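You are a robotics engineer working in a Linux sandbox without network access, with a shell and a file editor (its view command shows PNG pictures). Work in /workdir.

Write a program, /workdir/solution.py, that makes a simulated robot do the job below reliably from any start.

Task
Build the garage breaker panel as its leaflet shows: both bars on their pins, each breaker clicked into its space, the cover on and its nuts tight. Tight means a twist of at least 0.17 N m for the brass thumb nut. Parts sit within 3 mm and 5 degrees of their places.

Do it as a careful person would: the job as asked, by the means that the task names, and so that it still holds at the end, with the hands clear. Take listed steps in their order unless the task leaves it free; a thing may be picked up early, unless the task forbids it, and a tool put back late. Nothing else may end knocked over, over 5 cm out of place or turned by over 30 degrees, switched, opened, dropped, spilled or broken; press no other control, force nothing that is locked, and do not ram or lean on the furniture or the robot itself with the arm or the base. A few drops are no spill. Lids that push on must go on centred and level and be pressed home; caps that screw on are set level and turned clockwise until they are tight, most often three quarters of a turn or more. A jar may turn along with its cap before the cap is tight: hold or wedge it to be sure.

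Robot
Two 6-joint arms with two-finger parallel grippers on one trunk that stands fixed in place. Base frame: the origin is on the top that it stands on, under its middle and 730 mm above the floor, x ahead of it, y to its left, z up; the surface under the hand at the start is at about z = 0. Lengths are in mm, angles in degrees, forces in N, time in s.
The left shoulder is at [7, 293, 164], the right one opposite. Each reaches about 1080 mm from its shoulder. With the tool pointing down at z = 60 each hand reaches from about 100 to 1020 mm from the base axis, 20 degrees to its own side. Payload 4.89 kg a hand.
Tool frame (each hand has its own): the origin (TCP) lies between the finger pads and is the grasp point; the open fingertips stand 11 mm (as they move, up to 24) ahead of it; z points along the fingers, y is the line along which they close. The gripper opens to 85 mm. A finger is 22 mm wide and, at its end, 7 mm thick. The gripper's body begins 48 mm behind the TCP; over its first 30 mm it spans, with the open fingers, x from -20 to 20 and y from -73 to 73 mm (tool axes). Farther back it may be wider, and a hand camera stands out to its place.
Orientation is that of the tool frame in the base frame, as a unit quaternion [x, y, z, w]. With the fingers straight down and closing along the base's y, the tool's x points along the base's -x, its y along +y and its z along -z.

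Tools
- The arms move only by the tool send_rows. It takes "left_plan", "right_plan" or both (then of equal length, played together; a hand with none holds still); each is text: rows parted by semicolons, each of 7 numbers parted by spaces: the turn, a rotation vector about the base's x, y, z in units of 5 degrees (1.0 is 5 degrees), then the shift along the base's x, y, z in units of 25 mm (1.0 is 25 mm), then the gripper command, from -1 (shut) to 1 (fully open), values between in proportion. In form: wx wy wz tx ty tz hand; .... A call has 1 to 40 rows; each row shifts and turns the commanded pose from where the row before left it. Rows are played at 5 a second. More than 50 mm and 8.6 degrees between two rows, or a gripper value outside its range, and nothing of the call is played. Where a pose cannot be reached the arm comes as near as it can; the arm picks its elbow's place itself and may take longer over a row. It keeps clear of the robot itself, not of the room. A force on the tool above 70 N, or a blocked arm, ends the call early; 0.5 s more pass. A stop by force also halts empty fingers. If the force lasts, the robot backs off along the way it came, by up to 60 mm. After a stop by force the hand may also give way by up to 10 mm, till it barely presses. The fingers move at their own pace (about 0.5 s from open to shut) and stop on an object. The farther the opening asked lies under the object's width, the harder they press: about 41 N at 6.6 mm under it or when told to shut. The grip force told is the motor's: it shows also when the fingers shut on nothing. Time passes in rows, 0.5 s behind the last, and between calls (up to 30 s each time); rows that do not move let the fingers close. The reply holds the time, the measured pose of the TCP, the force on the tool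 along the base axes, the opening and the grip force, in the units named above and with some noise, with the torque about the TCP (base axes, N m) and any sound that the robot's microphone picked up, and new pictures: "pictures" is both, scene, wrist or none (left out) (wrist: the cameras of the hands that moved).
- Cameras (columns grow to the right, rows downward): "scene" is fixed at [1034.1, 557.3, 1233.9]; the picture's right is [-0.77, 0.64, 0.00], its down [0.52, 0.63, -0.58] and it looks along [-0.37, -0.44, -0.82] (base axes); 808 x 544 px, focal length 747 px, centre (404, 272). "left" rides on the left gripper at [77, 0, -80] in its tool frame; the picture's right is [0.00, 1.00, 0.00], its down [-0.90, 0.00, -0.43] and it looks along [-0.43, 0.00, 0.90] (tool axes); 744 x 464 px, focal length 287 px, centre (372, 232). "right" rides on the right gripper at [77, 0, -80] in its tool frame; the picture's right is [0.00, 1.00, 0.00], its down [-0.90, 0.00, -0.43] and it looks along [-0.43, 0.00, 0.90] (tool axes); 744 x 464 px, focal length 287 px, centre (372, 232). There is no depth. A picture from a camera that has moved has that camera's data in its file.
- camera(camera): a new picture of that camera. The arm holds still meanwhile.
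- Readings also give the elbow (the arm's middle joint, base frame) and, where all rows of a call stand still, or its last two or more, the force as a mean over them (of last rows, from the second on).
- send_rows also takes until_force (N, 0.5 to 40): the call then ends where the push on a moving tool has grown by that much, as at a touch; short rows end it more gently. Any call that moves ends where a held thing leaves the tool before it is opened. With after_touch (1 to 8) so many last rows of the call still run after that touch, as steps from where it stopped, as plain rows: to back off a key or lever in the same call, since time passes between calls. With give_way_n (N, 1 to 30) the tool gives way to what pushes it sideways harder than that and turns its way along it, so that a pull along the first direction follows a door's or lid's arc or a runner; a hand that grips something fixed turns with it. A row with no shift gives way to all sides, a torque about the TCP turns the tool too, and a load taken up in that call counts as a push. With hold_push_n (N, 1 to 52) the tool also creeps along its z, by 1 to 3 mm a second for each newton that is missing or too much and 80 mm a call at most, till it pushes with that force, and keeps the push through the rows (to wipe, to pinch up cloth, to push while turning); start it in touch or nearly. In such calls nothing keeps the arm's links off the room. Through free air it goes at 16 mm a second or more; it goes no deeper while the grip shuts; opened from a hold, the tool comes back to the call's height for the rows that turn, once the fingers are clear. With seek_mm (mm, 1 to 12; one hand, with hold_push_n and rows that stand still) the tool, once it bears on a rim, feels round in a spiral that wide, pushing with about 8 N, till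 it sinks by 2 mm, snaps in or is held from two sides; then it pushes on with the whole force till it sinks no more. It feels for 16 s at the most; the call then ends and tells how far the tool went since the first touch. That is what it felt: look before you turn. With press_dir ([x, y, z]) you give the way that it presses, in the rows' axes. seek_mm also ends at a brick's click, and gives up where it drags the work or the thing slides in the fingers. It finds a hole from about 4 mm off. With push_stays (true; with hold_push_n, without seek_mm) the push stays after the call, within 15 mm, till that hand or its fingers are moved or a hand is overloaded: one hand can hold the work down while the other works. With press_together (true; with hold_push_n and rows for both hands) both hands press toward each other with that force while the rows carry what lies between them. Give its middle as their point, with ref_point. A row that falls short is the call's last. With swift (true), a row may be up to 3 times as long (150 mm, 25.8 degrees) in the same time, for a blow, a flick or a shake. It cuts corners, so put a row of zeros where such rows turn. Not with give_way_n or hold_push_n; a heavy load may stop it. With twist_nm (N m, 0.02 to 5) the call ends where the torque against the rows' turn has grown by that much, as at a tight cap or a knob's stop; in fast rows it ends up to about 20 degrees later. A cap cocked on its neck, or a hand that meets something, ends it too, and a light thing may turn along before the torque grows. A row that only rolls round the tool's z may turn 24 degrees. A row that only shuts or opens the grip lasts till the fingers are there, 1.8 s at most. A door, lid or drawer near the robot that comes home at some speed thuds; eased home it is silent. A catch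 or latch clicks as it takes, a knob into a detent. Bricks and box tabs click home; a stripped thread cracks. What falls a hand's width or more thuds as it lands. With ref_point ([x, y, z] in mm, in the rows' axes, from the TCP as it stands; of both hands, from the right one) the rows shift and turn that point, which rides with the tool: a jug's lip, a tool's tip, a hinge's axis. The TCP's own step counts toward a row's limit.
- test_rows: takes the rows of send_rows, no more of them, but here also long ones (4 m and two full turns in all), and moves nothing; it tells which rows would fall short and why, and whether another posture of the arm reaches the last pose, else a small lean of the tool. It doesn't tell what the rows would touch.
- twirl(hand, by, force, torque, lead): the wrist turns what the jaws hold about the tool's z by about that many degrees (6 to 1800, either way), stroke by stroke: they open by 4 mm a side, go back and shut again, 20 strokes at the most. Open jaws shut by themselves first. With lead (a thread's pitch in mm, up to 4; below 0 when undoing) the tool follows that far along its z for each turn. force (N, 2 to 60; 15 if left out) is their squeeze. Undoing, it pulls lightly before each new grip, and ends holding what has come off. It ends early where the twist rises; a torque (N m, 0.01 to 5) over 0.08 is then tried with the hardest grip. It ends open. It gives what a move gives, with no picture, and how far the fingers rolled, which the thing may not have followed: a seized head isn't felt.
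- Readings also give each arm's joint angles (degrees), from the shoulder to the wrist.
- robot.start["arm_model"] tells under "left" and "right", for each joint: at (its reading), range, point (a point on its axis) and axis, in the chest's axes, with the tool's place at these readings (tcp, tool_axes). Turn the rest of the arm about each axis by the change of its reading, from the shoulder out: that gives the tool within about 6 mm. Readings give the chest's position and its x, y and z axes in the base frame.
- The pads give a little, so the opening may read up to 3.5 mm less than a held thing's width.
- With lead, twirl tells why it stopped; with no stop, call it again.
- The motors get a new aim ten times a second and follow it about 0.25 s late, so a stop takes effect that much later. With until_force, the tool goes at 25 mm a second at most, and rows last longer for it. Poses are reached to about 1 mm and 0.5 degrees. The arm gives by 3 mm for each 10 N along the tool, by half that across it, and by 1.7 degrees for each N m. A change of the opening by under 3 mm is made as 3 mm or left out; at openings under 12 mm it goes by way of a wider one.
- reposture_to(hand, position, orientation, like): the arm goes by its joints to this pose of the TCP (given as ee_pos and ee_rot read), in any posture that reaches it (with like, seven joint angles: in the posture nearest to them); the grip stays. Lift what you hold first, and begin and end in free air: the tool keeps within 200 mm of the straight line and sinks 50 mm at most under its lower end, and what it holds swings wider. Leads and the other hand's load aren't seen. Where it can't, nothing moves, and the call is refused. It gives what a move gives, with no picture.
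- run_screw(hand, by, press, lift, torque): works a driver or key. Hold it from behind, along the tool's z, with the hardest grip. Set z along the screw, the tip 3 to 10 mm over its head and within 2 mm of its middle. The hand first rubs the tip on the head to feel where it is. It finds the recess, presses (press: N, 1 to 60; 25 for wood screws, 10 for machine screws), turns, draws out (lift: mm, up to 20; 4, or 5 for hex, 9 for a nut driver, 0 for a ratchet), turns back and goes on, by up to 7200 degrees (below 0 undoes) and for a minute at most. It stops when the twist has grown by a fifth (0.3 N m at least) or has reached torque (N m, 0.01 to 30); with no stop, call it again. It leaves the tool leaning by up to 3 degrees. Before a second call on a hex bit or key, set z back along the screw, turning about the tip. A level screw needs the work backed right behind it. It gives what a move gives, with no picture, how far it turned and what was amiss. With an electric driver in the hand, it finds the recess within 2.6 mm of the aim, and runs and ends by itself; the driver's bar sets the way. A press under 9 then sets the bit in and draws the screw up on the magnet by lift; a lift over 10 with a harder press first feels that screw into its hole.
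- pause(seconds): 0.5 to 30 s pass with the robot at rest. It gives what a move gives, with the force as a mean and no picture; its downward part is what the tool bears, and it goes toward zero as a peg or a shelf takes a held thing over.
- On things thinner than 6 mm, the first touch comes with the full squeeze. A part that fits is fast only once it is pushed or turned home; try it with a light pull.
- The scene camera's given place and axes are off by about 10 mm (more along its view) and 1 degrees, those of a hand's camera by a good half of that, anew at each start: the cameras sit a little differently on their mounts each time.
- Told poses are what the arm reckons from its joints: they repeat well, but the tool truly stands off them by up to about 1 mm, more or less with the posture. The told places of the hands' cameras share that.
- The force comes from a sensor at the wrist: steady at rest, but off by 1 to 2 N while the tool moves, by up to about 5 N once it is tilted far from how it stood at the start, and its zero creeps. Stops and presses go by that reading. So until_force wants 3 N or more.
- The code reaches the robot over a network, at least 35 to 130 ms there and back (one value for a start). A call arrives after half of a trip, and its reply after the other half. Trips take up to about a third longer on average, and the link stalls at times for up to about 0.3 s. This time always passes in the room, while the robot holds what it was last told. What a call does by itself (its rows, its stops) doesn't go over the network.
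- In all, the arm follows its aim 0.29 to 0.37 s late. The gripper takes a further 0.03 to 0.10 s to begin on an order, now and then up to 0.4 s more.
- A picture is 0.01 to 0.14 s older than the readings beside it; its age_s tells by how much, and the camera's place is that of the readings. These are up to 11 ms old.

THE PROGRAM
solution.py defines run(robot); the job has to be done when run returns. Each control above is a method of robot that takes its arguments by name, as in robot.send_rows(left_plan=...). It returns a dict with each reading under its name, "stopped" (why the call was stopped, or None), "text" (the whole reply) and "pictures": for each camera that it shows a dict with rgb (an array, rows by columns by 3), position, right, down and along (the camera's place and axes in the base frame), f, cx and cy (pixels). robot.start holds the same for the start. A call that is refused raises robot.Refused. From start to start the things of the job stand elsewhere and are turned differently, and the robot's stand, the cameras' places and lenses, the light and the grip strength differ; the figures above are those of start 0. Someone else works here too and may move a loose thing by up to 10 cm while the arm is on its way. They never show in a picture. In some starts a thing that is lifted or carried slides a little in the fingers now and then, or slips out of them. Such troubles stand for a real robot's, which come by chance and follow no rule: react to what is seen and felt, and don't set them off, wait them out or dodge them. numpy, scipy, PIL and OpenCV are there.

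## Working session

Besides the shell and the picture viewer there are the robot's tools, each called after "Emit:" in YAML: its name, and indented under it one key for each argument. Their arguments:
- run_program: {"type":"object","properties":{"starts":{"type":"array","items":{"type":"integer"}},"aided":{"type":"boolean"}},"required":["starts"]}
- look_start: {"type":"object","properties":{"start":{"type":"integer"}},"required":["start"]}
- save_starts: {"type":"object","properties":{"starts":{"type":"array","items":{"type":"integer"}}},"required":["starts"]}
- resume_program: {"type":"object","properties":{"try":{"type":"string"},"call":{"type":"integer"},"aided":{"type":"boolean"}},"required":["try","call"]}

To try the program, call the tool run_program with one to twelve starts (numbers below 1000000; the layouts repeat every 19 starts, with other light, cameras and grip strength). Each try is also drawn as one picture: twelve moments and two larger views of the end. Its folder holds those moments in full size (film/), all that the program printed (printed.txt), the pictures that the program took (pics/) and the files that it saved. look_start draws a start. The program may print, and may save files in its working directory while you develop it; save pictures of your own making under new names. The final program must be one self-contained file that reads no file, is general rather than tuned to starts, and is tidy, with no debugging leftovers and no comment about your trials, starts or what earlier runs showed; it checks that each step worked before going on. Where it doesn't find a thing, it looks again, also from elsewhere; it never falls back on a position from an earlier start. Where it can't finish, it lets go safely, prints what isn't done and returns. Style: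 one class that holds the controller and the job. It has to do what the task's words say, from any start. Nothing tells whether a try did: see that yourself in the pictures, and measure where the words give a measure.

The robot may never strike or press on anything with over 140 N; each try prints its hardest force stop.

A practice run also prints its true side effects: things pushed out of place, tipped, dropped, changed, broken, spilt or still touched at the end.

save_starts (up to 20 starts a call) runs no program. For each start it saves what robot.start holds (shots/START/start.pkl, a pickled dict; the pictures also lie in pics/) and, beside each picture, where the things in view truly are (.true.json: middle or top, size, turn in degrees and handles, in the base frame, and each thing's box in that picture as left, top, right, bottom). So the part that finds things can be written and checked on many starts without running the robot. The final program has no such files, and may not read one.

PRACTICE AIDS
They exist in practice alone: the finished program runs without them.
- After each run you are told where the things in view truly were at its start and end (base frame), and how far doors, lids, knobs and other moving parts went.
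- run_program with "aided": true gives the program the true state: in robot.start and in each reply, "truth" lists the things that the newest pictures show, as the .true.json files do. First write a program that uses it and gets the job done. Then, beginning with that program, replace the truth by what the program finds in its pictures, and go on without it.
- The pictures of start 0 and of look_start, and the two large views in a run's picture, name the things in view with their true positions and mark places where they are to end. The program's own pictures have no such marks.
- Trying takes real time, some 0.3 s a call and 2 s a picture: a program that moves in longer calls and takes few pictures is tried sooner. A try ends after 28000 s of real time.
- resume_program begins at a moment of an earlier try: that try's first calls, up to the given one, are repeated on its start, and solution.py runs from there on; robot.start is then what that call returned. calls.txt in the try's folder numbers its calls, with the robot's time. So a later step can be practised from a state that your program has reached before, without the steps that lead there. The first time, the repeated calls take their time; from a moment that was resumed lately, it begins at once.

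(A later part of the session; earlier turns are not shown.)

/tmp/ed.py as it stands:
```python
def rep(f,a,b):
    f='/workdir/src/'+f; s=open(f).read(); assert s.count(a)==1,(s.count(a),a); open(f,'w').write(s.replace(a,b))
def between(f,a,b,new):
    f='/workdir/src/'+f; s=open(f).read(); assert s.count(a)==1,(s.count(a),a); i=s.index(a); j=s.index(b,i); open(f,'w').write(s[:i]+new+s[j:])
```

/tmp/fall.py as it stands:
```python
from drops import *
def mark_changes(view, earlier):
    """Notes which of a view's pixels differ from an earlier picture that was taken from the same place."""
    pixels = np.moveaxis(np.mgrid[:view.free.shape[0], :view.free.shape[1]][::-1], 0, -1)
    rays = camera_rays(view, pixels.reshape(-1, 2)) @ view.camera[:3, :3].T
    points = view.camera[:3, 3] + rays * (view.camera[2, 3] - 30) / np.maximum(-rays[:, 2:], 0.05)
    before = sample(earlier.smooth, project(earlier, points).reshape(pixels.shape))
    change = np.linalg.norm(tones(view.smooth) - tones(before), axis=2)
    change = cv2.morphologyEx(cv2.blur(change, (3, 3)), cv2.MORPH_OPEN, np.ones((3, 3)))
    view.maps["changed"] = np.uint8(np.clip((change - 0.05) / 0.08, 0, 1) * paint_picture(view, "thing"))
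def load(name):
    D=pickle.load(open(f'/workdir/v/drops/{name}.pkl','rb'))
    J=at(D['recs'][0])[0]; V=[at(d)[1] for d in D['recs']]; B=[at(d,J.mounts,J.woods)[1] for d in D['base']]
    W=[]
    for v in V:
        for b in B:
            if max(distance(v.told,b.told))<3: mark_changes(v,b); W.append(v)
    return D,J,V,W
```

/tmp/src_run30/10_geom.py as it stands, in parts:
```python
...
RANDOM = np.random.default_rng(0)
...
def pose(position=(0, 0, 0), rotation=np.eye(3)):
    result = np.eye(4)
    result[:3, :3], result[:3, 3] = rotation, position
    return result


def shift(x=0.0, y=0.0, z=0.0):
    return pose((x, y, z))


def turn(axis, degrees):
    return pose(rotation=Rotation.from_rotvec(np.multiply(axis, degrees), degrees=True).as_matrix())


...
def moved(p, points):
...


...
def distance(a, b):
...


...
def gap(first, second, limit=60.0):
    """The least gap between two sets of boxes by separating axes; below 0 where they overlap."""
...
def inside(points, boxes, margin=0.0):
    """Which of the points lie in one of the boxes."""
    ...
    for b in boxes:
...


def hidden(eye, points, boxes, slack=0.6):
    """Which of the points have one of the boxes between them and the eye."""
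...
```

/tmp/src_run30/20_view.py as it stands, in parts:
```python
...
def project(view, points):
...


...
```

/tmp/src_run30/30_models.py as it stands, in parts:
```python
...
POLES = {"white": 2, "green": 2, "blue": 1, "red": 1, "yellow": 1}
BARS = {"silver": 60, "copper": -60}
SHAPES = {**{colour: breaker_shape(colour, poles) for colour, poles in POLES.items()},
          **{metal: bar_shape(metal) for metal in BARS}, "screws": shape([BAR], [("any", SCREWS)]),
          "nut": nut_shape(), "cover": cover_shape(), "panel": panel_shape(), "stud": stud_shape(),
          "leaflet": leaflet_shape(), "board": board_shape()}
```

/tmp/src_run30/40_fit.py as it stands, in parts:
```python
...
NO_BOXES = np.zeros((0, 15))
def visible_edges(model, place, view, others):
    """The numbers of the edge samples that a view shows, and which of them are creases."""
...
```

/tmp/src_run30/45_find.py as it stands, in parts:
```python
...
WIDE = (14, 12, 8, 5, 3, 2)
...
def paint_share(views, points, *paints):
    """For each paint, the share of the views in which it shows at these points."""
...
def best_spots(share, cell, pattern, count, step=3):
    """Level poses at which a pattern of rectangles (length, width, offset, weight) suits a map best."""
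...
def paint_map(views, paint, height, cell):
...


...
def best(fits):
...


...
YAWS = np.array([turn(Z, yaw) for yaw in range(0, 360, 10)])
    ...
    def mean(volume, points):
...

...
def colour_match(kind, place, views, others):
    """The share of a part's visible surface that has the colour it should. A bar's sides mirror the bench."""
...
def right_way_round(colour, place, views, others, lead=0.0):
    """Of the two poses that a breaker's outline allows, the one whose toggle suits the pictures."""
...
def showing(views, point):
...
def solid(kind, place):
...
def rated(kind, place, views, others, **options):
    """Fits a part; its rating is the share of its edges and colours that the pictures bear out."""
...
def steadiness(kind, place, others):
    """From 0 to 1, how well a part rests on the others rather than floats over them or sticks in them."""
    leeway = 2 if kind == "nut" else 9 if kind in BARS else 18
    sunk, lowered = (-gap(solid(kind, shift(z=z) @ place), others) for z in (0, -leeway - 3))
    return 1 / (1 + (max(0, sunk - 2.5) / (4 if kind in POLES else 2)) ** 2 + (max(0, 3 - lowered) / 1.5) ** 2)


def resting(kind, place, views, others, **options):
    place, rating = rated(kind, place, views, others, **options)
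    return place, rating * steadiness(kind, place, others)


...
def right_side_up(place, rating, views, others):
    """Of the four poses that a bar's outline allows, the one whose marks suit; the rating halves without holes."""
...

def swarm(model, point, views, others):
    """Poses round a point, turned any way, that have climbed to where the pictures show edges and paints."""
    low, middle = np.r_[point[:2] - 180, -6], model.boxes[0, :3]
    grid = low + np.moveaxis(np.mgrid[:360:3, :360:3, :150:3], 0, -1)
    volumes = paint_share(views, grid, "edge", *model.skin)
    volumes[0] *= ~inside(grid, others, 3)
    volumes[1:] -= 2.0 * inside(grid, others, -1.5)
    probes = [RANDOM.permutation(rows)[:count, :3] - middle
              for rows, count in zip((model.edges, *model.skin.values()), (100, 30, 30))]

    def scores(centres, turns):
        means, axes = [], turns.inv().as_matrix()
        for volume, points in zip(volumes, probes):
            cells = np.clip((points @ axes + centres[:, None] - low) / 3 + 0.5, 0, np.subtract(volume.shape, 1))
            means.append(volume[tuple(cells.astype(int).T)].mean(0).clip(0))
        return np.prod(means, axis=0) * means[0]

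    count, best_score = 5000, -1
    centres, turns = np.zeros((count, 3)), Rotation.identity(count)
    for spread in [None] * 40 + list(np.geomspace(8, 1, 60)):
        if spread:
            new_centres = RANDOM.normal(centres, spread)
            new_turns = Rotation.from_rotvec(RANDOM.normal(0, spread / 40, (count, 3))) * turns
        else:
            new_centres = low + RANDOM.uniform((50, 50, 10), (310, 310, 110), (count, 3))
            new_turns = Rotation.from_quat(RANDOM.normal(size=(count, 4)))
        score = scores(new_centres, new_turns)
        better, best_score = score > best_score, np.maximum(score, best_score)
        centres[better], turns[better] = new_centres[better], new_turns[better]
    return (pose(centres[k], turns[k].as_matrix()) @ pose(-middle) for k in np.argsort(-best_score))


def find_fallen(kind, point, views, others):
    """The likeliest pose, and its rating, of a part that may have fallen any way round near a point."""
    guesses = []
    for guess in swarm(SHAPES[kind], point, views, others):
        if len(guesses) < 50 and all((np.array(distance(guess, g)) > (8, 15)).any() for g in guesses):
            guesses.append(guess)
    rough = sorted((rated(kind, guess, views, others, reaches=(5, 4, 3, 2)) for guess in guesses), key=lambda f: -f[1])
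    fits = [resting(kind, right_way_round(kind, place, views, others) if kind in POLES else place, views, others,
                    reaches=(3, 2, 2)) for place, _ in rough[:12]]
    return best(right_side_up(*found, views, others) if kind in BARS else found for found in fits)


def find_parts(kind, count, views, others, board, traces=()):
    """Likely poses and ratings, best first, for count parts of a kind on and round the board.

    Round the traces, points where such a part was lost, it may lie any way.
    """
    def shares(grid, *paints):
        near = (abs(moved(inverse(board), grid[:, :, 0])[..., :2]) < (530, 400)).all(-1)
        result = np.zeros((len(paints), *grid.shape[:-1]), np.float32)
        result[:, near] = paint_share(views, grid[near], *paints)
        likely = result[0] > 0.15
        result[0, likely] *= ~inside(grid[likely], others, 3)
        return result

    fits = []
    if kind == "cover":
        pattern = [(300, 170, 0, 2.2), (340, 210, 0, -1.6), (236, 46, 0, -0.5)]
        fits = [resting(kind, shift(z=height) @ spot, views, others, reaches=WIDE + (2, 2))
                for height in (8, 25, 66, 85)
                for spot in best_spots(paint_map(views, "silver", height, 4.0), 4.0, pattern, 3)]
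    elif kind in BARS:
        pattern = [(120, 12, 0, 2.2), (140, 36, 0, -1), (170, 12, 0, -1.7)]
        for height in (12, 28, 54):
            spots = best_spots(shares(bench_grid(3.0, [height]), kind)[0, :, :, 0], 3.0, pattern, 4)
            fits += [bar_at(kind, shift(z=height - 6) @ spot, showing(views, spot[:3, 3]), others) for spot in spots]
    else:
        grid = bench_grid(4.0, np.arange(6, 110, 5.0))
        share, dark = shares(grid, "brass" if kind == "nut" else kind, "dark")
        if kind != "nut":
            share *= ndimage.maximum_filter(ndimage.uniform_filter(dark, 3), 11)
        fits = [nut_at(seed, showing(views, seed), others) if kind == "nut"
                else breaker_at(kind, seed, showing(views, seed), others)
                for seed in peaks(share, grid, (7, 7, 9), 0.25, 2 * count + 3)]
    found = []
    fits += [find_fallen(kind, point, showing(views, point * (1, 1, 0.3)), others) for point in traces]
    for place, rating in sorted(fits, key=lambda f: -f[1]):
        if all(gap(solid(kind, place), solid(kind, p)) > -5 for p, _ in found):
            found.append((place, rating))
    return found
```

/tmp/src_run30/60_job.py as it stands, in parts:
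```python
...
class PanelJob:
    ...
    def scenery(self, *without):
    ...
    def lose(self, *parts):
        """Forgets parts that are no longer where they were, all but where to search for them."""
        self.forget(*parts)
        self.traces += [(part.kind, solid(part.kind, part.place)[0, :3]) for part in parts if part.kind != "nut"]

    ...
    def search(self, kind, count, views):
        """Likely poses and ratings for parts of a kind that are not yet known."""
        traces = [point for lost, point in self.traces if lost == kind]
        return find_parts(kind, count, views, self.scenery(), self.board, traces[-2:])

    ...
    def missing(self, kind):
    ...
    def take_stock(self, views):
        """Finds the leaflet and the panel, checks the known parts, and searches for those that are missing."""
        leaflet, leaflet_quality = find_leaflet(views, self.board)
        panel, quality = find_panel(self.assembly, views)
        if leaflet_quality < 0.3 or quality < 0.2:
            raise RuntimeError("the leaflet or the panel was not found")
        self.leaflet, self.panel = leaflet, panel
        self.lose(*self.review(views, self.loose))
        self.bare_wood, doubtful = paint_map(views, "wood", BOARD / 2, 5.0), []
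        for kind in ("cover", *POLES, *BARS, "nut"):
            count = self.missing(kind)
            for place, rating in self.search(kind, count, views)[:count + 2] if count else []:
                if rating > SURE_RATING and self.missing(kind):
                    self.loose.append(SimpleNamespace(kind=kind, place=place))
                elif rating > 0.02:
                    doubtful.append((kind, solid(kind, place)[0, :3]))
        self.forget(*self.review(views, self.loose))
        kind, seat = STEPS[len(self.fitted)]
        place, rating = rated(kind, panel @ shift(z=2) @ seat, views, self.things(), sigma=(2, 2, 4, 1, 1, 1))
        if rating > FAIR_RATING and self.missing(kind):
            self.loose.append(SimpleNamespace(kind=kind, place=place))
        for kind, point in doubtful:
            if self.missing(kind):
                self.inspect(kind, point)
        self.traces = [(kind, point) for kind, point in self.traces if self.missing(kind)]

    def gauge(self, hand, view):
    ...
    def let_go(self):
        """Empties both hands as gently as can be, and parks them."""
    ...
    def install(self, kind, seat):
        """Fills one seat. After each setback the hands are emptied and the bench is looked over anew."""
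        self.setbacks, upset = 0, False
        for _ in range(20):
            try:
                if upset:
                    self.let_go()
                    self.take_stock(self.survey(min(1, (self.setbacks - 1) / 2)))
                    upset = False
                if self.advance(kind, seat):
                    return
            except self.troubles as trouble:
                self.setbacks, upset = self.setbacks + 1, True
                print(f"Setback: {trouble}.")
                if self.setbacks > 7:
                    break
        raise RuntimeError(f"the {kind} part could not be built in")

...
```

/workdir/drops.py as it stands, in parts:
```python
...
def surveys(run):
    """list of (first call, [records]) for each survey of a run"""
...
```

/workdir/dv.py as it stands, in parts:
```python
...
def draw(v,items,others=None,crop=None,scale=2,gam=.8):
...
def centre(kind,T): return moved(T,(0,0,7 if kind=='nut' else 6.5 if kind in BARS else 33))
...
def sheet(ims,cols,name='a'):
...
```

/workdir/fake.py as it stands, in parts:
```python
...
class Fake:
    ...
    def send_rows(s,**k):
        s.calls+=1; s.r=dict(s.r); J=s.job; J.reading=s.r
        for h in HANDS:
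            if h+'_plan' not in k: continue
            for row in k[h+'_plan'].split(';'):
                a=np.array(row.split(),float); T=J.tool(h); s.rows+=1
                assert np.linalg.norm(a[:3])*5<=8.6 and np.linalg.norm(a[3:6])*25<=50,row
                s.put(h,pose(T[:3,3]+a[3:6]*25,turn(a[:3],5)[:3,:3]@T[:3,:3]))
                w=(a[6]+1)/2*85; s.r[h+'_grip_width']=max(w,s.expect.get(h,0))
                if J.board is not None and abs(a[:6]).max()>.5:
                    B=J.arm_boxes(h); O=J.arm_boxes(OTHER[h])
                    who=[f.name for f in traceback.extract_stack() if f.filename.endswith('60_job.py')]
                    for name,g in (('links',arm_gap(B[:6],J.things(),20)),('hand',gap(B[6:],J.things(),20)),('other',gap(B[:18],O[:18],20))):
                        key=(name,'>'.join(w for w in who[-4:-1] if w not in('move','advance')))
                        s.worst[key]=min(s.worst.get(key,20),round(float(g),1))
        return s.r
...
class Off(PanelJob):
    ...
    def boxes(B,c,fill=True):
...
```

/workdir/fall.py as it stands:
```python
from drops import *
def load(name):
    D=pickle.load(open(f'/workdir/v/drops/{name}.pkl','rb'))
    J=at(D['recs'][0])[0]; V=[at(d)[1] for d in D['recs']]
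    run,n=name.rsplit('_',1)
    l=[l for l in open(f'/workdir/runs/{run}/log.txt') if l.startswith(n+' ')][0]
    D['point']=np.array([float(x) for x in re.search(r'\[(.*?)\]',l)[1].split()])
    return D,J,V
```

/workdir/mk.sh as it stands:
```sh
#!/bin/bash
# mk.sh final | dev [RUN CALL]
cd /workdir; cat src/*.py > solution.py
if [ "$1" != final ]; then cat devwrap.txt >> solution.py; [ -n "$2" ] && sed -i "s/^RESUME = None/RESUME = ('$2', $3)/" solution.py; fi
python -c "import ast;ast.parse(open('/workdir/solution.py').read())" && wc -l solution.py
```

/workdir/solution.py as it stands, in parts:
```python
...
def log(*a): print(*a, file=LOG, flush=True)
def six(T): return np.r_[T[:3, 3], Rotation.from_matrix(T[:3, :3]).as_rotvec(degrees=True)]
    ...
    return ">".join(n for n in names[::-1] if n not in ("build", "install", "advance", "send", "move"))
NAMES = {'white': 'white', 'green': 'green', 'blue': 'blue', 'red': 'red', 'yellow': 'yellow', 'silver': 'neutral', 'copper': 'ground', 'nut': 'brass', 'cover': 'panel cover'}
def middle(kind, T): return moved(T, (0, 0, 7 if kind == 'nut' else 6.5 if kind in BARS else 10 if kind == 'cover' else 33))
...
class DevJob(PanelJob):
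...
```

View /workdir/v/a.png

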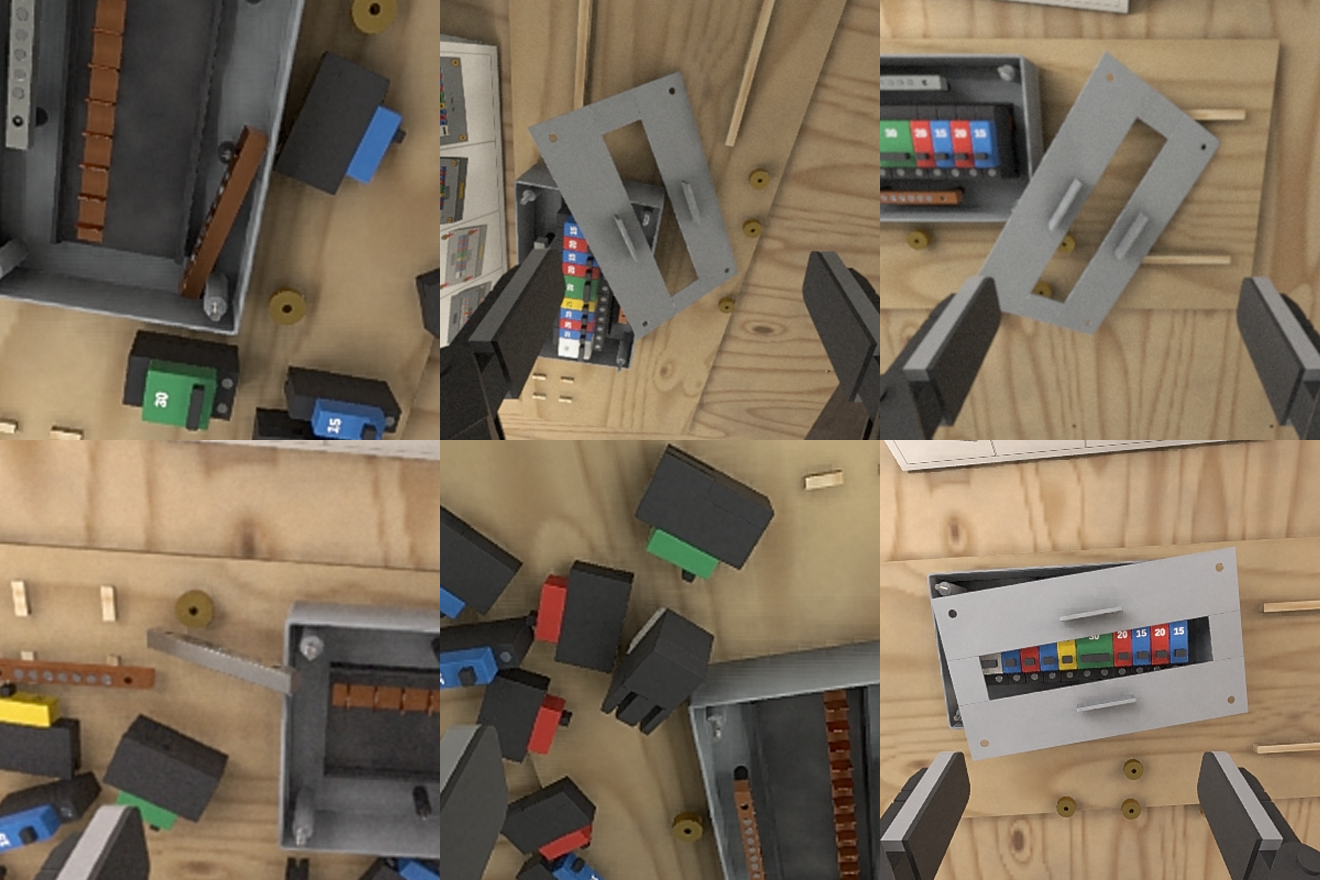

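```bash
cd /workdir && cat > /tmp/t2.py <<'EOF'
from ed import *
F='45_find.py'
rep(F,'''def resting(kind, place, views, others, **options):
    place, rating = rated(kind, place, views, others, **options)
    return place, rating * steadiness(kind, place, others)
''','''def exposure(kind, place, views, others):
    """From 0 to 1, whether the others leave enough of a part in sight to judge it by."""
    seen, whole = (sum(len(visible_edges(SHAPES[kind], place, view, blockers)[0]) for view in views)
                   for blockers in (others, NO_BOXES))
    return min(1.0, 3 * seen / max(1, whole))


def resting(kind, place, views, others, **options):
    """Fits a part, and rates it lower if it could not lie so or would be all but hidden."""
    place, rating = rated(kind, place, views, others, **options)
    return place, rating * steadiness(kind, place, others) * exposure(kind, place, views, others)
''')
between(F,'def swarm(','def find_parts(','''def swarm(kind, point, views, others):
    """Poses round a point, turned any way, that have climbed to where the pictures show edges and paints."""
    model, (cell, most_tilt) = SHAPES[kind], (5, 50) if kind == "cover" else (3, 180)
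    low = np.r_[point[:2] - 60 * cell, -6]
    middle = Z if kind == "cover" else model.boxes[0, :3]
    grid = low + cell * np.moveaxis(np.mgrid[:120, :120, :50], 0, -1)
    volumes = paint_share(views, grid, "edge", *model.skin)
    volumes[0] *= ~inside(grid, others, 3)
    volumes[1:] -= 2.0 * inside(grid, others, -1.5)
    probes = [RANDOM.permutation(rows)[:count, :3] - middle
              for rows, count in zip((model.edges, *model.skin.values()), (100, 30, 30))]

    def scores(centres, turns):
        means, axes = [], turns.inv().as_matrix()
        for volume, points in zip(volumes, probes):
            cells = np.clip((points @ axes + centres[:, None] - low) / cell + 0.5, 0, np.subtract(volume.shape, 1))
            means.append(volume[tuple(cells.astype(int).T)].mean(0).clip(0))
        return np.prod(means, axis=0) * means[0] * (axes[:, 2, 2] >= np.cos(np.radians(most_tilt)))

    count, best_score = 5000, -1
    centres, turns = np.zeros((count, 3)), Rotation.identity(count)
    for spread in [None] * 40 + list(np.geomspace(8, 1, 60)):
        if spread:
            new_centres = RANDOM.normal(centres, spread)
            new_turns = Rotation.from_rotvec(RANDOM.normal(0, spread / 40, (count, 3))) * turns
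        else:
            new_centres = low + RANDOM.uniform((17 * cell, 17 * cell, 10), (103 * cell, 103 * cell, 110), (count, 3))
            new_turns = Rotation.from_quat(RANDOM.normal(size=(count, 4)))
        score = scores(new_centres, new_turns)
        better, best_score = score > best_score, np.maximum(score, best_score)
        centres[better], turns[better] = new_centres[better], new_turns[better]
    return (pose(centres[k], turns[k].as_matrix()) @ pose(-middle) for k in np.argsort(-best_score))


def find_fallen(kind, point, views, others):
    """The likeliest pose, and its rating, of a part that may have fallen any way round near a point."""
    guesses = []
    for guess in swarm(kind, point, views, others):
        if len(guesses) < 50 and all((np.array(distance(guess, g)) > (8, 15)).any() for g in guesses):
            guesses.append(guess)
    rough = sorted((rated(kind, guess, views, others, reaches=(5, 4, 3, 2)) for guess in guesses), key=lambda f: -f[1])
    fits = [resting(kind, right_way_round(kind, place, views, others) if kind in POLES else place, views, others,
                    reaches=(3, 2, 2)) for place, _ in rough[:12]]
    return best(right_side_up(*found, views, others) if kind in BARS else found for found in fits)


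''')
EOF
python - < /tmp/t2.py; cat > /tmp/t.py <<'EOF'
from drops import *
for s in (70,71,77):
    S=surveys(f'030_start{s}')
    txt=open(f'runs/030_start{s}/log.txt').read(); n=int(re.findall(r'\n(\d+) ',txt[:txt.index('DROP cover')])[-1])
    recs=[r for k,r in S if k>n][0]
    tr=[t for d in recs for t in d['truth'] if t['name'].startswith('panel cover')][-1]
    pickle.dump(dict(recs=recs,truth=tr,kind='cover'),open(f'v/drops/030_start{s}_{n+1}.pkl','wb'))
from fall import *
for name in sorted(f[:-4] for f in os.listdir('v/drops') if f.startswith('030')):
    D,J,V=load(name); c=np.array(D['truth']['centre'],float); k=D['kind']; t=time.time()
    J.loose=[p for p in J.loose if p.kind!=k]
    F=find_parts(k,1,V,J.scenery(),J.board,[D['point']])
    print(name,k,'off',np.linalg.norm((c-D['point'])[:2]).round(),'tilt',D['truth']['tilt'],[((centre(k,T)-c).round(),round(np.degrees(np.arccos(T[2,2]))),round(float(q),2)) for T,q in F[:2]],'%.0fs'%(time.time()-t),flush=True)
EOF
python - < /tmp/t.py
```

```text
030_start70_410 cover off 45.0 tilt 0 [(array([ 0., -1., 23.]), 0, 0.66), (array([ 0., -1., 23.]), 0, 0.66)] 15s
030_start71_648 cover off 45.0 tilt 0 [(array([-1., -1., 23.]), 0, 0.67), (array([-1., -1., 23.]), 0, 0.67)] 15s
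030_start72_84 copper off 84.0 tilt 72 [(array([ 2., -2., -3.]), 91, 0.16), (array([-79.,  12.,   3.]), 12, 0.01)] 15s
030_start73_505 cover off 157.0 tilt 29 [(array([-294.,    6.,  -16.]), 7, 0.44), (array([-294.,    6.,  -16.]), 7, 0.44)] 16s
030_start74_509 cover off 133.0 tilt 20 [(array([-328., -235.,  -13.]), 7, 0.22), (array([-292., -102.,   15.]), 31, 0.15)] 16s
030_start75_44 silver off 94.0 tilt 89 [(array([141., 214.,  10.]), 87, 0.19), (array([535., 563., -36.]), 1, 0.07)] 16s
030_start76_320 white off 58.0 tilt 165 [(array([-130.,  158.,   26.]), 119, 0.09), (array([-41.,  87.,  30.]), 82, 0.08)] 19s
030_start77_616 cover off 44.0 tilt 0 [(array([-0., -1., 23.]), 0, 0.74), (array([-0., -1., 23.]), 0, 0.73)] 15s
030_start78_1041 cover off 62.0 tilt 2 [(array([-1., -1., 22.]), 2, 0.58), (array([-1., -1., 22.]), 2, 0.58)] 16s
```

```bash
cd /workdir && cat > /tmp/t.py <<'EOF'
from fall import *
ims=[]
for name in ('030_start73_505','030_start74_509'):
    D,J,V=load(name); c=np.array(D['truth']['centre'],float); k=D['kind']
    J.loose=[p for p in J.loose if p.kind!=k]; O=J.scenery()
    print(D['truth'],D['point'])
    F=find_parts(k,1,V,O,J.board); T=F[0][0]
    print('false',F[0][1],[len(visible_edges(SHAPES[k],T,v,O)[0]) for v in V],[len(visible_edges(SHAPES[k],T,v,NO_BOXES)[0]) for v in V],colour_match(k,T,V,O))
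    v=max(V,key=lambda v:len(visible_edges(SHAPES[k],T,v,O)[0])); ims.append(draw(v,[(SHAPES[k],T)],scale=1))
    W=showing(V,D['point']*(1,1,.3)); print(len(W),len(V))
    G=list(itertools.islice(swarm(k,D['point'],W,O),5000)); d=np.array([np.linalg.norm(moved(g,(0,0,10))-c) for g in G])
    print('swarm best',d[:8].round(),'nearest',d.min(),d.argmin())
    t=D['truth']
    R=[rated(k,pose(c)@turn(a[:3,0],t['tilt'])@turn(Z,t['yaw'])@shift(z=-10),V,O,reaches=WIDE) for a in YAWS]
    T,q=best(R); print('true',q,six(T),steadiness(k,T,O),exposure(k,T,V,O),colour_match(k,T,V,O),-gap(solid(k,T),O))
    v=max(V,key=lambda v:len(visible_edges(SHAPES[k],T,v,O)[0])); ims.append(draw(v,[(SHAPES[k],T)],scale=1))
sheet(ims,2)
EOF
python - < /tmp/t.py
```

```text
{'name': 'panel cover', 'centre': [513.0, 161.0, 62.0], 'size': [300.0, 170.0, 20.0], 'yaw': 117.0, 'tilt': 29, 'foot_top_z': [12.0, 112.0]} [398.2  54.3 134. ]
false 0.4426631371771026 [42, 0, 70, 0, 36, 38, 21, 0, 0, 39, 15, 39] [159, 0, 316, 0, 312, 178, 70, 0, 64, 40, 86, 202] 0.9482924617253817
12 12
swarm best [237. 243. 252. 219. 294. 212. 325. 256.] nearest 7.634847239400868 3690
true 0.5779021941901172 [508.43 158.27  52.6   18.    29.25 114.21] 0.045355236939642406 1.0 0.9880658140183057 11.67565704756888
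{'name': 'panel cover', 'centre': [606.0, 224.0, 61.0], 'size': [300.0, 170.0, 20.0], 'yaw': 148.0, 'tilt': 20, 'foot_top_z': [12.0, 109.0]} [539.2 109.4 135.3]
false 0.21582537348074768 [39, 39, 10, 41, 34, 38, 63, 41, 61, 41, 41, 39] [240, 55, 190, 107, 250, 287, 254, 69, 209, 125, 281, 297] 0.9612860471610255
12 12
swarm best [204. 179. 216. 185. 343. 177. 216. 187.] nearest 8.200957600242427 3639
true 0.49647865227071347 [604.83 219.76  51.18   2.12  26.69 145.54] 0.04198305880226416 1.0 0.9944822939485312 12.053874928741092
```

View /workdir/v/a.png

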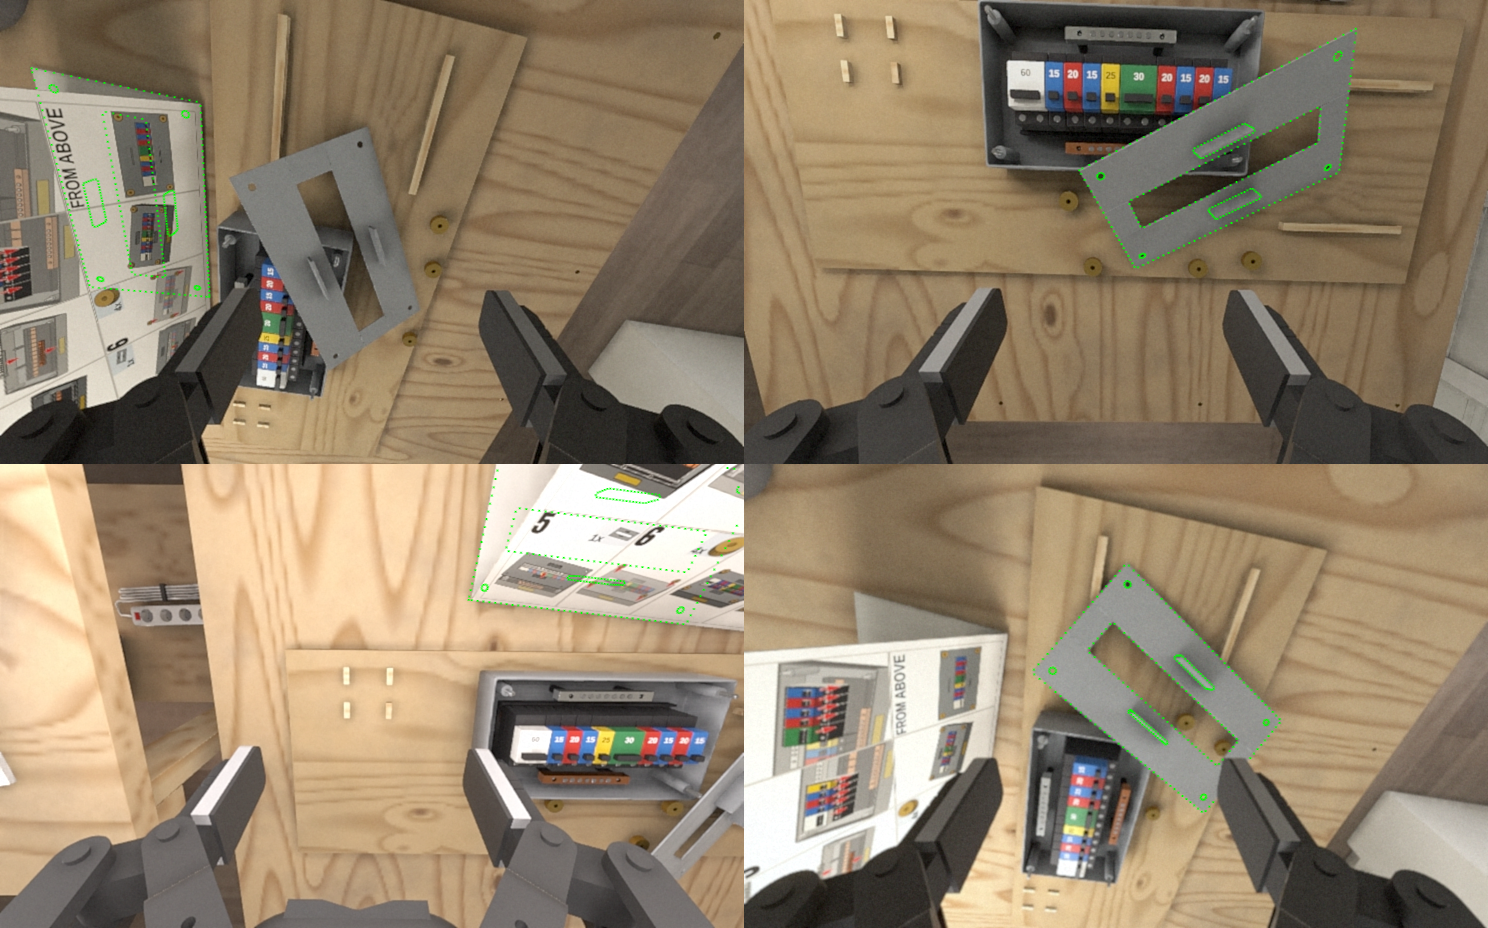

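```bash
cd /workdir && cat > /tmp/t2.py <<'EOF'
from ed import *
F='45_find.py'
rep(F,'return min(1.0, 3 * seen / max(1, whole))','return min(1.0, 2.5 * seen / max(1, whole)) ** 2')
rep(F,'''    leeway = 2 if kind == "nut" else 9 if kind in BARS else 18
''','''    leeway, give = {"nut": (2, 2), "silver": (9, 2), "copper": (9, 2), "cover": (18, 20)}.get(kind, (18, 4))
''')
rep(F,'(max(0, sunk - 2.5) / (4 if kind in POLES else 2)) ** 2','(max(0, sunk - 2.5) / give) ** 2')
rep(F,'''    volumes[0] *= ~inside(grid, others, 3)
''','''    volumes[0] *= ~np.logical_or.accumulate(inside(grid, others, 3)[..., ::-1], -1)[..., ::-1]
''')
EOF
python - < /tmp/t2.py; cat > /tmp/t.py <<'EOF'
from fall import *
for name in ('030_start73_505','030_start74_509','030_start78_1041'):
    D,J,V=load(name); c=np.array(D['truth']['centre'],float); k=D['kind']
    J.loose=[p for p in J.loose if p.kind!=k]; O=J.scenery()
    W=showing(V,D['point']*(1,1,.3))
    for _ in range(2):
        G=list(itertools.islice(swarm(k,D['point'],W,O),5000)); d=np.array([np.linalg.norm(moved(g,(0,0,10))-c) for g in G])
        print('swarm best',d[:8].round(),'first near',np.nonzero(d<15)[0][:5])
    T,q=find_fallen(k,D['point'],W,O); print(moved(T,(0,0,10))-c,q)
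EOF
python - < /tmp/t.py
```

```text
swarm best [162. 137. 169. 140.  71. 134. 165. 148.] first near [ 489  603  741 1938 2338]
swarm best [132. 148. 145. 136. 141. 160. 166. 149.] first near [2131 3367 3969 4562]
[-148.29  -79.91   34.25] 0.06158823458329722
swarm best [192. 175. 189. 202. 160. 155. 179. 168.] first near [ 82 469 508 534 894]
swarm best [192. 199. 210. 226. 219. 179.   4. 168.] first near [  6  79  82  86 138]
[-191.06 -224.37   31.64] 0.05189876826789552
swarm best [33. 21. 14. 31. 18. 30. 17. 25.] first near [  2  23  28  85 121]
swarm best [ 5. 13.  7. 51.  3. 22. 47. 48.] first near [ 0  1  2  4 10]
[-0.74 -1.81 -0.57] 0.5837425757645055
```

```bash
cd /workdir && cat > /tmp/t.py <<'EOF'
from fall import *
for name in ('030_start73_505','030_start74_509','030_start78_1041'):
    D,J,V=load(name); c=np.array(D['truth']['centre'],float); k=D['kind']; t=time.time()
    J.loose=[p for p in J.loose if p.kind!=k]; O=J.scenery()
    pattern = [(300, 170, 0, 2.2), (340, 210, 0, -1.6), (236, 46, 0, -0.5)]
    S=[shift(z=h)@s for h in (8,25,66,85) for s in best_spots(paint_map(V,'silver',h,4.0),4.0,pattern,3)]
    print([(round(np.linalg.norm(s[:2,3]-c[:2])),round((six(s)[5]-D['truth']['yaw']+90)%180-90)) for s in S])
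    P=D['point']
    S=[s for s in S if np.linalg.norm(s[:2,3]-P[:2])<250]
    R=[resting(k,s@turn(y[:3,0],22),V,O,reaches=WIDE+(2,2)) for s in S for y in YAWS[::6]]
    R.sort(key=lambda r:-r[1]); print(len(R),[(round(np.linalg.norm(moved(T,(0,0,10))-c)),round(float(q),2)) for T,q in R[:8]],time.time()-t)
EOF
python - < /tmp/t.py
```

```text
[(2, 0), (297, -27), (325, -30), (3, 0), (325, -30), (289, -30), (7, 0), (336, -9), (125, -6), (7, -3), (400, -27), (107, -3)]
66 [(1, 0.48), (1, 0.48), (1, 0.48), (1, 0.48), (1, 0.48), (1, 0.48), (1, 0.48), (1, 0.48)] 6.906412601470947
[(11, 5), (407, -64), (333, -64), (2, -1), (515, -58), (335, -64), (9, 2), (491, -67), (109, 2), (13, 2), (462, 50), (320, 32)]
42 [(1, 0.41), (1, 0.41), (1, 0.4), (1, 0.4), (1, 0.4), (1, 0.4), (1, 0.4), (1, 0.4)] 5.896434783935547
[(36, -1), (392, 80), (318, -4), (39, -1), (74, -1), (363, 80), (7, -1), (95, -1), (107, 2), (3, -1), (97, -1), (105, 2)]
54 [(2, 0.58), (2, 0.58), (2, 0.58), (2, 0.58), (2, 0.58), (2, 0.58), (2, 0.58), (2, 0.58)] 7.414088726043701
```

```bash
cd /workdir && cat > /tmp/t2.py <<'EOF'
from ed import *
F='45_find.py'
between(F,'def swarm(','    volumes = paint_share(views, grid, "edge"','''def swarm(model, point, views, others):
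    """Poses round a point, turned any way, that have climbed to where the pictures show edges and paints."""
    low, middle = np.r_[point[:2] - 180, -6], model.boxes[0, :3]
    grid = low + np.moveaxis(np.mgrid[:360:3, :360:3, :150:3], 0, -1)
''')
rep(F,'- low) / cell + 0.5','- low) / 3 + 0.5')
rep(F,' * means[0] * (axes[:, 2, 2] >= np.cos(np.radians(most_tilt)))',' * means[0]')
rep(F,'RANDOM.uniform((17 * cell, 17 * cell, 10), (103 * cell, 103 * cell, 110), (count, 3))','RANDOM.uniform((50, 50, 10), (310, 310, 110), (count, 3))')
rep(F,'swarm(kind, point, views, others):','swarm(SHAPES[kind], point, views, others):')
rep(F,'''        fits = [resting(kind, shift(z=height) @ spot, views, others, reaches=WIDE + (2, 2))
                for height in (8, 25, 66, 85)
                for spot in best_spots(paint_map(views, "silver", height, 4.0), 4.0, pattern, 3)]
''','''        tilts = [np.eye(4)] + [turn(yaw[:3, 0], 22) for yaw in YAWS[::9] if traces]
        fits = [resting(kind, shift(z=height) @ spot @ tilt, views, others, reaches=WIDE + (2, 2))
                for height in (8, 25, 66, 85)
                for spot in best_spots(paint_map(views, "silver", height, 4.0), 4.0, pattern, 3) for tilt in tilts]
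''')
rep(F,'''    found = []
    fits += [find_fallen(kind, point, showing(views, point * (1, 1, 0.3)), others) for point in traces]
''','''    if kind in POLES or kind in BARS:
        fits += [find_fallen(kind, point, showing(views, point * (1, 1, 0.3)), others) for point in traces]
    found = []
''')
rep('60_job.py',' for part in parts if part.kind != "nut"]',' for part in parts]')
EOF
python - < /tmp/t2.py; cat > /tmp/t.py <<'EOF'
from fall import *
ims=[]
for name in ('030_start75_44','030_start76_320'):
    D,J,V=load(name); c=np.array(D['truth']['centre'],float); k=D['kind']; t=time.time(); tr=D['truth']
    J.loose=[p for p in J.loose if p.kind!=k]; O=J.scenery(); W=showing(V,c)
    mid=centre(k,np.eye(4))
    R=[rated(k,pose(c)@turn(a[:3,0],tr['tilt'])@turn(Z,y)@pose(-mid),W,O,reaches=(7,5,4,3,2)) for a in YAWS[::2] for y in range(0,360,20)]
    T,q=best(R); print('true',q,centre(k,T)-c,'steady',steadiness(k,T,O),'expo',exposure(k,T,W,O),'colour',colour_match(k,T,W,O), right_side_up(T,1,W,O)[1] if k in BARS else '')
    pickle.dump(T,open(f'/tmp/{name}.pkl','wb'))
    m=SHAPES[k]; W=showing(V,D['point']*(1,1,.3))
    def parts(T): return [float(paint_share(W,moved(T,rows[:,:3]),p)[0].mean().round(2)) for p,rows in [('edge',m.edges),*m.skin.items()]]
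    G=list(swarm(m,D['point'],W,O)); d=np.array([np.linalg.norm(centre(k,g)-c) for g in G])
    print('true parts',parts(T),'swarm best',[parts(g) for g in G[:3]],d[:5].round(),np.nonzero(d<10)[0][:5])
    for v in sorted(showing(V,c),key=lambda v:np.linalg.norm(project(v,c)-v.centre))[:4]: ims.append(draw(v,[(m,T)],crop=(c,150),scale=2))
sheet(ims,4)
EOF
python - < /tmp/t.py
```

```text
true 0.40406965350155294 [-2.08 -0.16 -0.9 ] steady 1.0 expo 1.0 colour 0.8550659820947446 0.5
true parts [0.5600000023841858, 0.7099999785423279] swarm best [[0.49000000953674316, 0.7400000095367432], [0.49000000953674316, 0.7300000190734863], [0.47999998927116394, 0.7400000095367432]] [273. 259. 263. 261. 238.] [3412]
true 0.3463202036960792 [-0.01  0.67 -0.13] steady 0.5605935709989583 expo 1.0 colour 0.6362245371565223 
true parts [0.4399999976158142, 0.8600000143051147, 0.18000000715255737] swarm best [[0.4000000059604645, 0.6000000238418579, 0.4699999988079071], [0.4000000059604645, 0.6200000047683716, 0.49000000953674316], [0.38999998569488525, 0.6200000047683716, 0.4399999976158142]] [128.  97.  96. 102.  95.] [1633 1890 2463 3561 4170]
```

View /workdir/v/a.png

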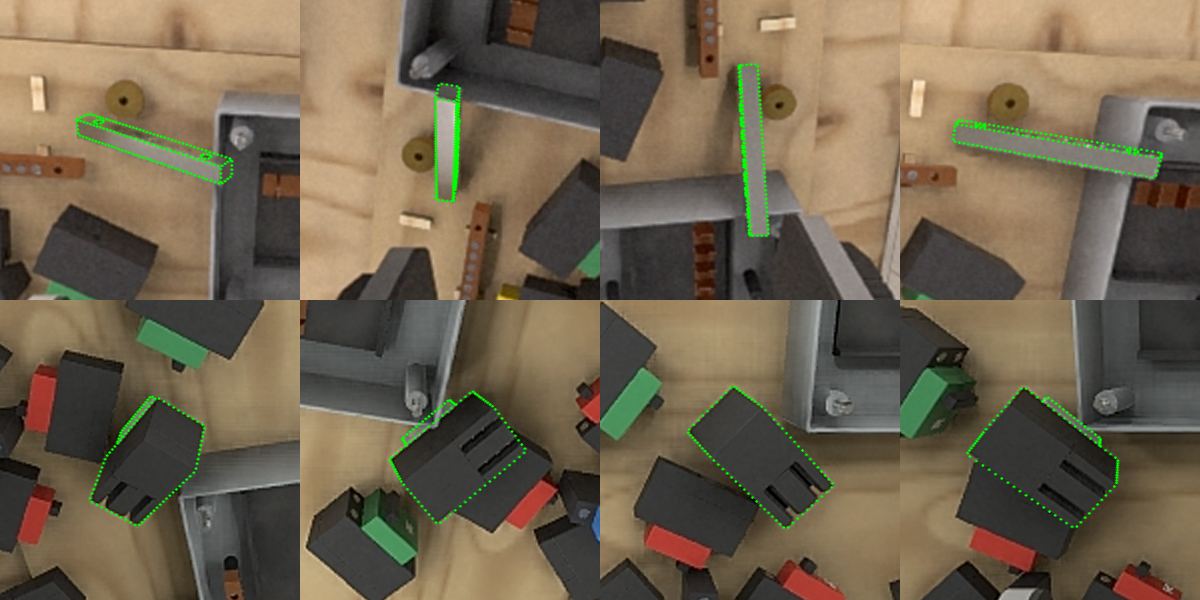

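```bash
cd /workdir && cat > /tmp/p.py <<'EOF'
from fall import *
def volumes_of(model,point,views,others):
    low = np.r_[point[:2] - 180, -6]
    grid = low + np.moveaxis(np.mgrid[:360:3, :360:3, :150:3], 0, -1)
    volumes = paint_share(views, grid, "edge", *model.skin)
    volumes[0] *= ~np.logical_or.accumulate(inside(grid, others, 3)[..., ::-1], -1)[..., ::-1]
    volumes[1:] -= 2.0 * inside(grid, others, -1.5)
    return low,volumes
def sw(model,low,volumes,local,soft,power):
    middle=model.boxes[0,:3]
    probes = [RANDOM.permutation(rows)[:count, :3] - middle for rows, count in zip((model.edges, *model.skin.values()), (100, 30, 30))]
    def scores(centres, turns):
        means, axes = [], turns.inv().as_matrix()
        for volume, points in zip(volumes, probes):
            cells = np.clip((points @ axes + centres[:, None] - low) / 3 + 0.5, 0, np.subtract(volume.shape, 1))
            means.append(volume[tuple(cells.astype(int).T)].mean(0).clip(0))
        return np.prod(np.add(means[1:],soft), axis=0) * means[0]**power
    count, best_score = 5000, -1
    homes=low + RANDOM.uniform((50, 50, 10), (310, 310, 90), (count, 3))
    centres, turns = np.zeros((count, 3)), Rotation.identity(count)
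    for spread in [None] * 40 + list(np.geomspace(8, 1, 60)):
        if spread:
            new_centres = RANDOM.normal(centres, spread)
            new_turns = Rotation.from_rotvec(RANDOM.normal(0, spread / 40, (count, 3))) * turns
        else:
            new_centres = RANDOM.normal(homes,local) if local else low + RANDOM.uniform((50, 50, 10), (310, 310, 110), (count, 3))
            new_turns = Rotation.from_quat(RANDOM.normal(size=(count, 4)))
        score = scores(new_centres, new_turns)
        better, best_score = score > best_score, np.maximum(score, best_score)
        centres[better], turns[better] = new_centres[better], new_turns[better]
    o=np.argsort(-best_score); return centres[o],turns[o]
def rank(C,R,k,c,per):
    mid=SHAPES[k].boxes[0,:3]; ch=[]; M=R.as_matrix(); cen=C+M@(centre(k,np.eye(4))-mid)
    for i in range(len(C)):
        d=np.linalg.norm(C[ch]-C[i],axis=1); a=np.einsum('nij,ij->n',M[ch],M[i])
        if ((d>8)|(a<2.93)).all() and (d<40).sum()<per:
            if np.linalg.norm(cen[i]-c)<9: return len(ch)
            ch.append(i)
            if len(ch)>98: break
    return 99
names=sorted(f[:-4] for f in os.listdir('v/drops'))
for name in names[int(os.environ['K'])::2]:
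    D,J,V=load(name); c=np.array(D['truth']['centre'],float); k=D['kind']
    if k in('nut','cover'): continue
    low,vol=volumes_of(SHAPES[k],D['point'],showing(V,D['point']*(1,1,0.3)),J.scenery()); out=[]
    for opt in ((0,0,2),(20,0,2),(20,.3,2),(20,.3,3)):
        C,R=sw(SHAPES[k],low,vol,*opt); out.append([rank(C,R,k,c,per) for per in (99,8)])
    if max(map(max,out))>2: print(name,k,out,flush=True)
EOF
(K=0 python - < /tmp/p.py > /tmp/o0 2>&1 & K=1 python - < /tmp/p.py > /tmp/o1 2>&1; wait); cat /tmp/o0 /tmp/o1
```

```text
016_start26_62 copper [[82, 11], [53, 15], [64, 15], [99, 26]]
019_start40_43 silver [[0, 0], [12, 12], [3, 3], [1, 1]]
019_start40_510 red [[1, 1], [2, 2], [8, 99], [16, 99]]
019_start40_90 copper [[1, 1], [3, 3], [1, 1], [19, 99]]
019_start44_43 silver [[2, 2], [11, 9], [3, 3], [1, 1]]
019_start52_37 silver [[14, 13], [5, 5], [4, 4], [99, 61]]
019_start55_207 blue [[2, 2], [0, 0], [0, 0], [7, 7]]
019_start55_36 silver [[1, 1], [4, 4], [4, 4], [0, 0]]
023_start59_69 white [[21, 99], [0, 0], [0, 0], [0, 0]]
030_start72_84 copper [[96, 27], [33, 18], [47, 25], [14, 12]]
030_start76_320 white [[99, 61], [99, 34], [30, 13], [99, 55]]
019_start39_43 silver [[99, 90], [99, 65], [99, 99], [99, 99]]
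019_start42_37 silver [[99, 99], [99, 91], [99, 99], [99, 99]]
019_start48_37 silver [[0, 0], [15, 15], [30, 29], [99, 99]]
019_start49_36 silver [[10, 8], [20, 11], [7, 7], [2, 2]]
019_start55_498 blue [[99, 45], [99, 99], [99, 86], [99, 99]]
023_start62_234 red [[3, 3], [0, 0], [0, 0], [1, 1]]
030_start75_44 silver [[99, 51], [99, 99], [99, 88], [49, 30]]
```

```bash
cd /workdir && cat > /tmp/t2.py <<'EOF'
from ed import *
F='45_find.py'
rep(F,'        return np.prod(means, axis=0) * means[0]\n','        return means[0] ** 2 * np.prod(np.add(means[1:], 0.3), axis=0)\n')
between(F,'    count, best_score = 5000, -1','        score = scores(','''    count, best_score = 5000, -1
    homes = low + RANDOM.uniform((50, 50, 10), (310, 310, 90), (count, 3))
    centres, turns = homes.copy(), Rotation.identity(count)
    for spread in [None] * 40 + list(np.geomspace(8, 1, 60)):
        if spread:
            new_centres = RANDOM.normal(centres, spread)
            new_turns = Rotation.from_rotvec(RANDOM.normal(0, spread / 40, (count, 3))) * turns
        else:
            new_centres, new_turns = RANDOM.normal(homes, 20), Rotation.from_quat(RANDOM.normal(size=(count, 4)))
''')
rep(F,'''    return (pose(centres[k], turns[k].as_matrix()) @ pose(-middle) for k in np.argsort(-best_score))
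''','''    chosen, axes = [], turns.as_matrix()
    for k in np.argsort(-best_score):
        apart = np.linalg.norm(centres[chosen] - centres[k], axis=1)
        alike = (apart < 8) & ((axes[chosen] * axes[k]).sum((1, 2)) > 1 + 2 * np.cos(np.radians(15)))
        if len(chosen) < 100 and not alike.any() and (apart < 40).sum() < 20:
            chosen.append(k)
    return [pose(centres[k], axes[k]) @ pose(-middle) for k in chosen]
''')
rep(F,'"""Poses round a point, turned any way, that have climbed','"""Unlike poses round a point, turned any way, that have climbed')
between(F,'''    guesses = []
    for guess in swarm(''','    rough = sorted((rated(kind, guess','''    guesses = swarm(SHAPES[kind], point, views, others)
''')
F='60_job.py'
rep(F,'self.board, traces[-2:])','self.board, traces[:1] + traces[1:][-1:])')
rep(F,'''        self.traces = [(kind, point) for kind, point in self.traces if self.missing(kind)]
''','')
rep(F,'''        self.setbacks, upset = 0, False
''','''        self.setbacks, upset = 0, False
        self.traces = [trace for trace in self.traces if self.missing(trace[0])]
''')
rep(F,'''                    self.let_go()
                    self.take_stock(''','''                    self.let_go()
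                    self.lose(*(part for part in self.loose if part.kind == kind and self.setbacks > 2))
                    self.take_stock(''')
rep(F,'''"""Fills one seat. After each setback the hands are emptied and the bench is looked over anew."""''','''"""Fills one seat.

        After a setback the hands are emptied and the bench is looked over; after several, the parts are found anew.
        """''')
EOF
python - < /tmp/t2.py; cat > /tmp/p.py <<'EOF'
from fall import *
names=sorted(f[:-4] for f in os.listdir('v/drops')); good=[]
for name in names[int(os.environ['K'])::2]:
    D,J,V=load(name); c=np.array(D['truth']['centre'],float); k=D['kind']; t=time.time()
    if k=='nut': continue
    if k=='cover' or name.startswith('030'): J.loose=[p for p in J.loose if p.kind!=k]
    F=find_parts(k,1,V,J.scenery(),J.board,[D['point']]); cen=lambda T: moved(T,(0,0,10)) if k=='cover' else centre(k,T)
    d=[np.linalg.norm(cen(T)-c) for T,q in F]
    if d[0]<6 and F[0][1]>.22: good.append(round(float(F[0][1]),2))
    else: print(name,k,[(round(e),round(float(q),2)) for e,(T,q) in zip(d,F[:3])],'%.0fs'%(time.time()-t),flush=True)
print(good)
EOF
(K=0 python - < /tmp/p.py > /tmp/o0 2>&1 & K=1 python - < /tmp/p.py > /tmp/o1 2>&1; wait); cat /tmp/o0 /tmp/o1
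```

```text
019_start46_43 silver [(11, 0.27), (248, 0.04), (629, 0.02)] 13s
030_start72_84 copper [(4, 0.19), (80, 0.01), (116, 0.01)] 15s
030_start76_320 white [(206, 0.09), (108, 0.08), (313, 0.0)] 19s
[0.44, 0.69, 0.5, 0.64, 0.28, 0.52, 0.5, 0.43, 0.37, 0.65, 0.54, 0.45, 0.37, 0.44, 0.47, 0.5, 0.48, 0.57, 0.59, 0.57, 0.66, 0.41, 0.58]
019_start55_498 blue [(212, 0.49), (77, 0.02), (106, 0.01)] 16s
030_start75_44 silver [(220, 0.18), (777, 0.07), (20, 0.05)] 14s
[0.3, 0.53, 0.62, 0.48, 0.59, 0.64, 0.62, 0.35, 0.4, 0.6, 0.45, 0.58, 0.61, 0.41, 0.57, 0.41, 0.67, 0.48, 0.73]
```

```bash
cd /workdir; grep -B0 -E "PLAN.*cover|DROP cover" runs/030_start73/log.txt | head -3 | cut -c1-120; grep -A2 "DROP cover" runs/030_start73/log.txt | cut -c1-100; grep -E "PLAN.*cover" runs/030_start74/log.txt | head -1 | cut -c1-120; cat > only_cover.txt <<'EOF'
_install = DevJob.install
def install(s, kind, seat):
    if kind == "nut": raise RuntimeError("enough")
    _install(s, kind, seat)
DevJob.install = install
EOF
N=$(grep -E "PLAN.*cover" runs/030_start73/log.txt | head -1 | awk '{print $3}'); ./mk.sh dev 030_start73 $N && cat only_cover.txt after_drop.txt >> solution.py; echo "FROM=(0,0)" >> solution.py; grep -n "^RESUME" solution.py
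```

```text
PLAN call 498 step 12 cover cover left  cost 0.7 part [491.  336.4  23.5   0.    0.   -1. ] w 4 tilt 0
--
DROP cover
DROP cover
505 1224 carry_out>lower>travel  l 10  [398.2  54.3 134. ] F [-0.1 -0.4  0.5] M 0.07 -0.01 0.00 w 14
SETBACK the cover part slipped out of the left hand
PLAN call 502 step 12 cover cover left  cost 0.9 part [580.8 307.9  24.3   0.    0.   -0. ] w 4 tilt 0
2192 solution.py
2098:RESUME = ('030_start73', 498)
```

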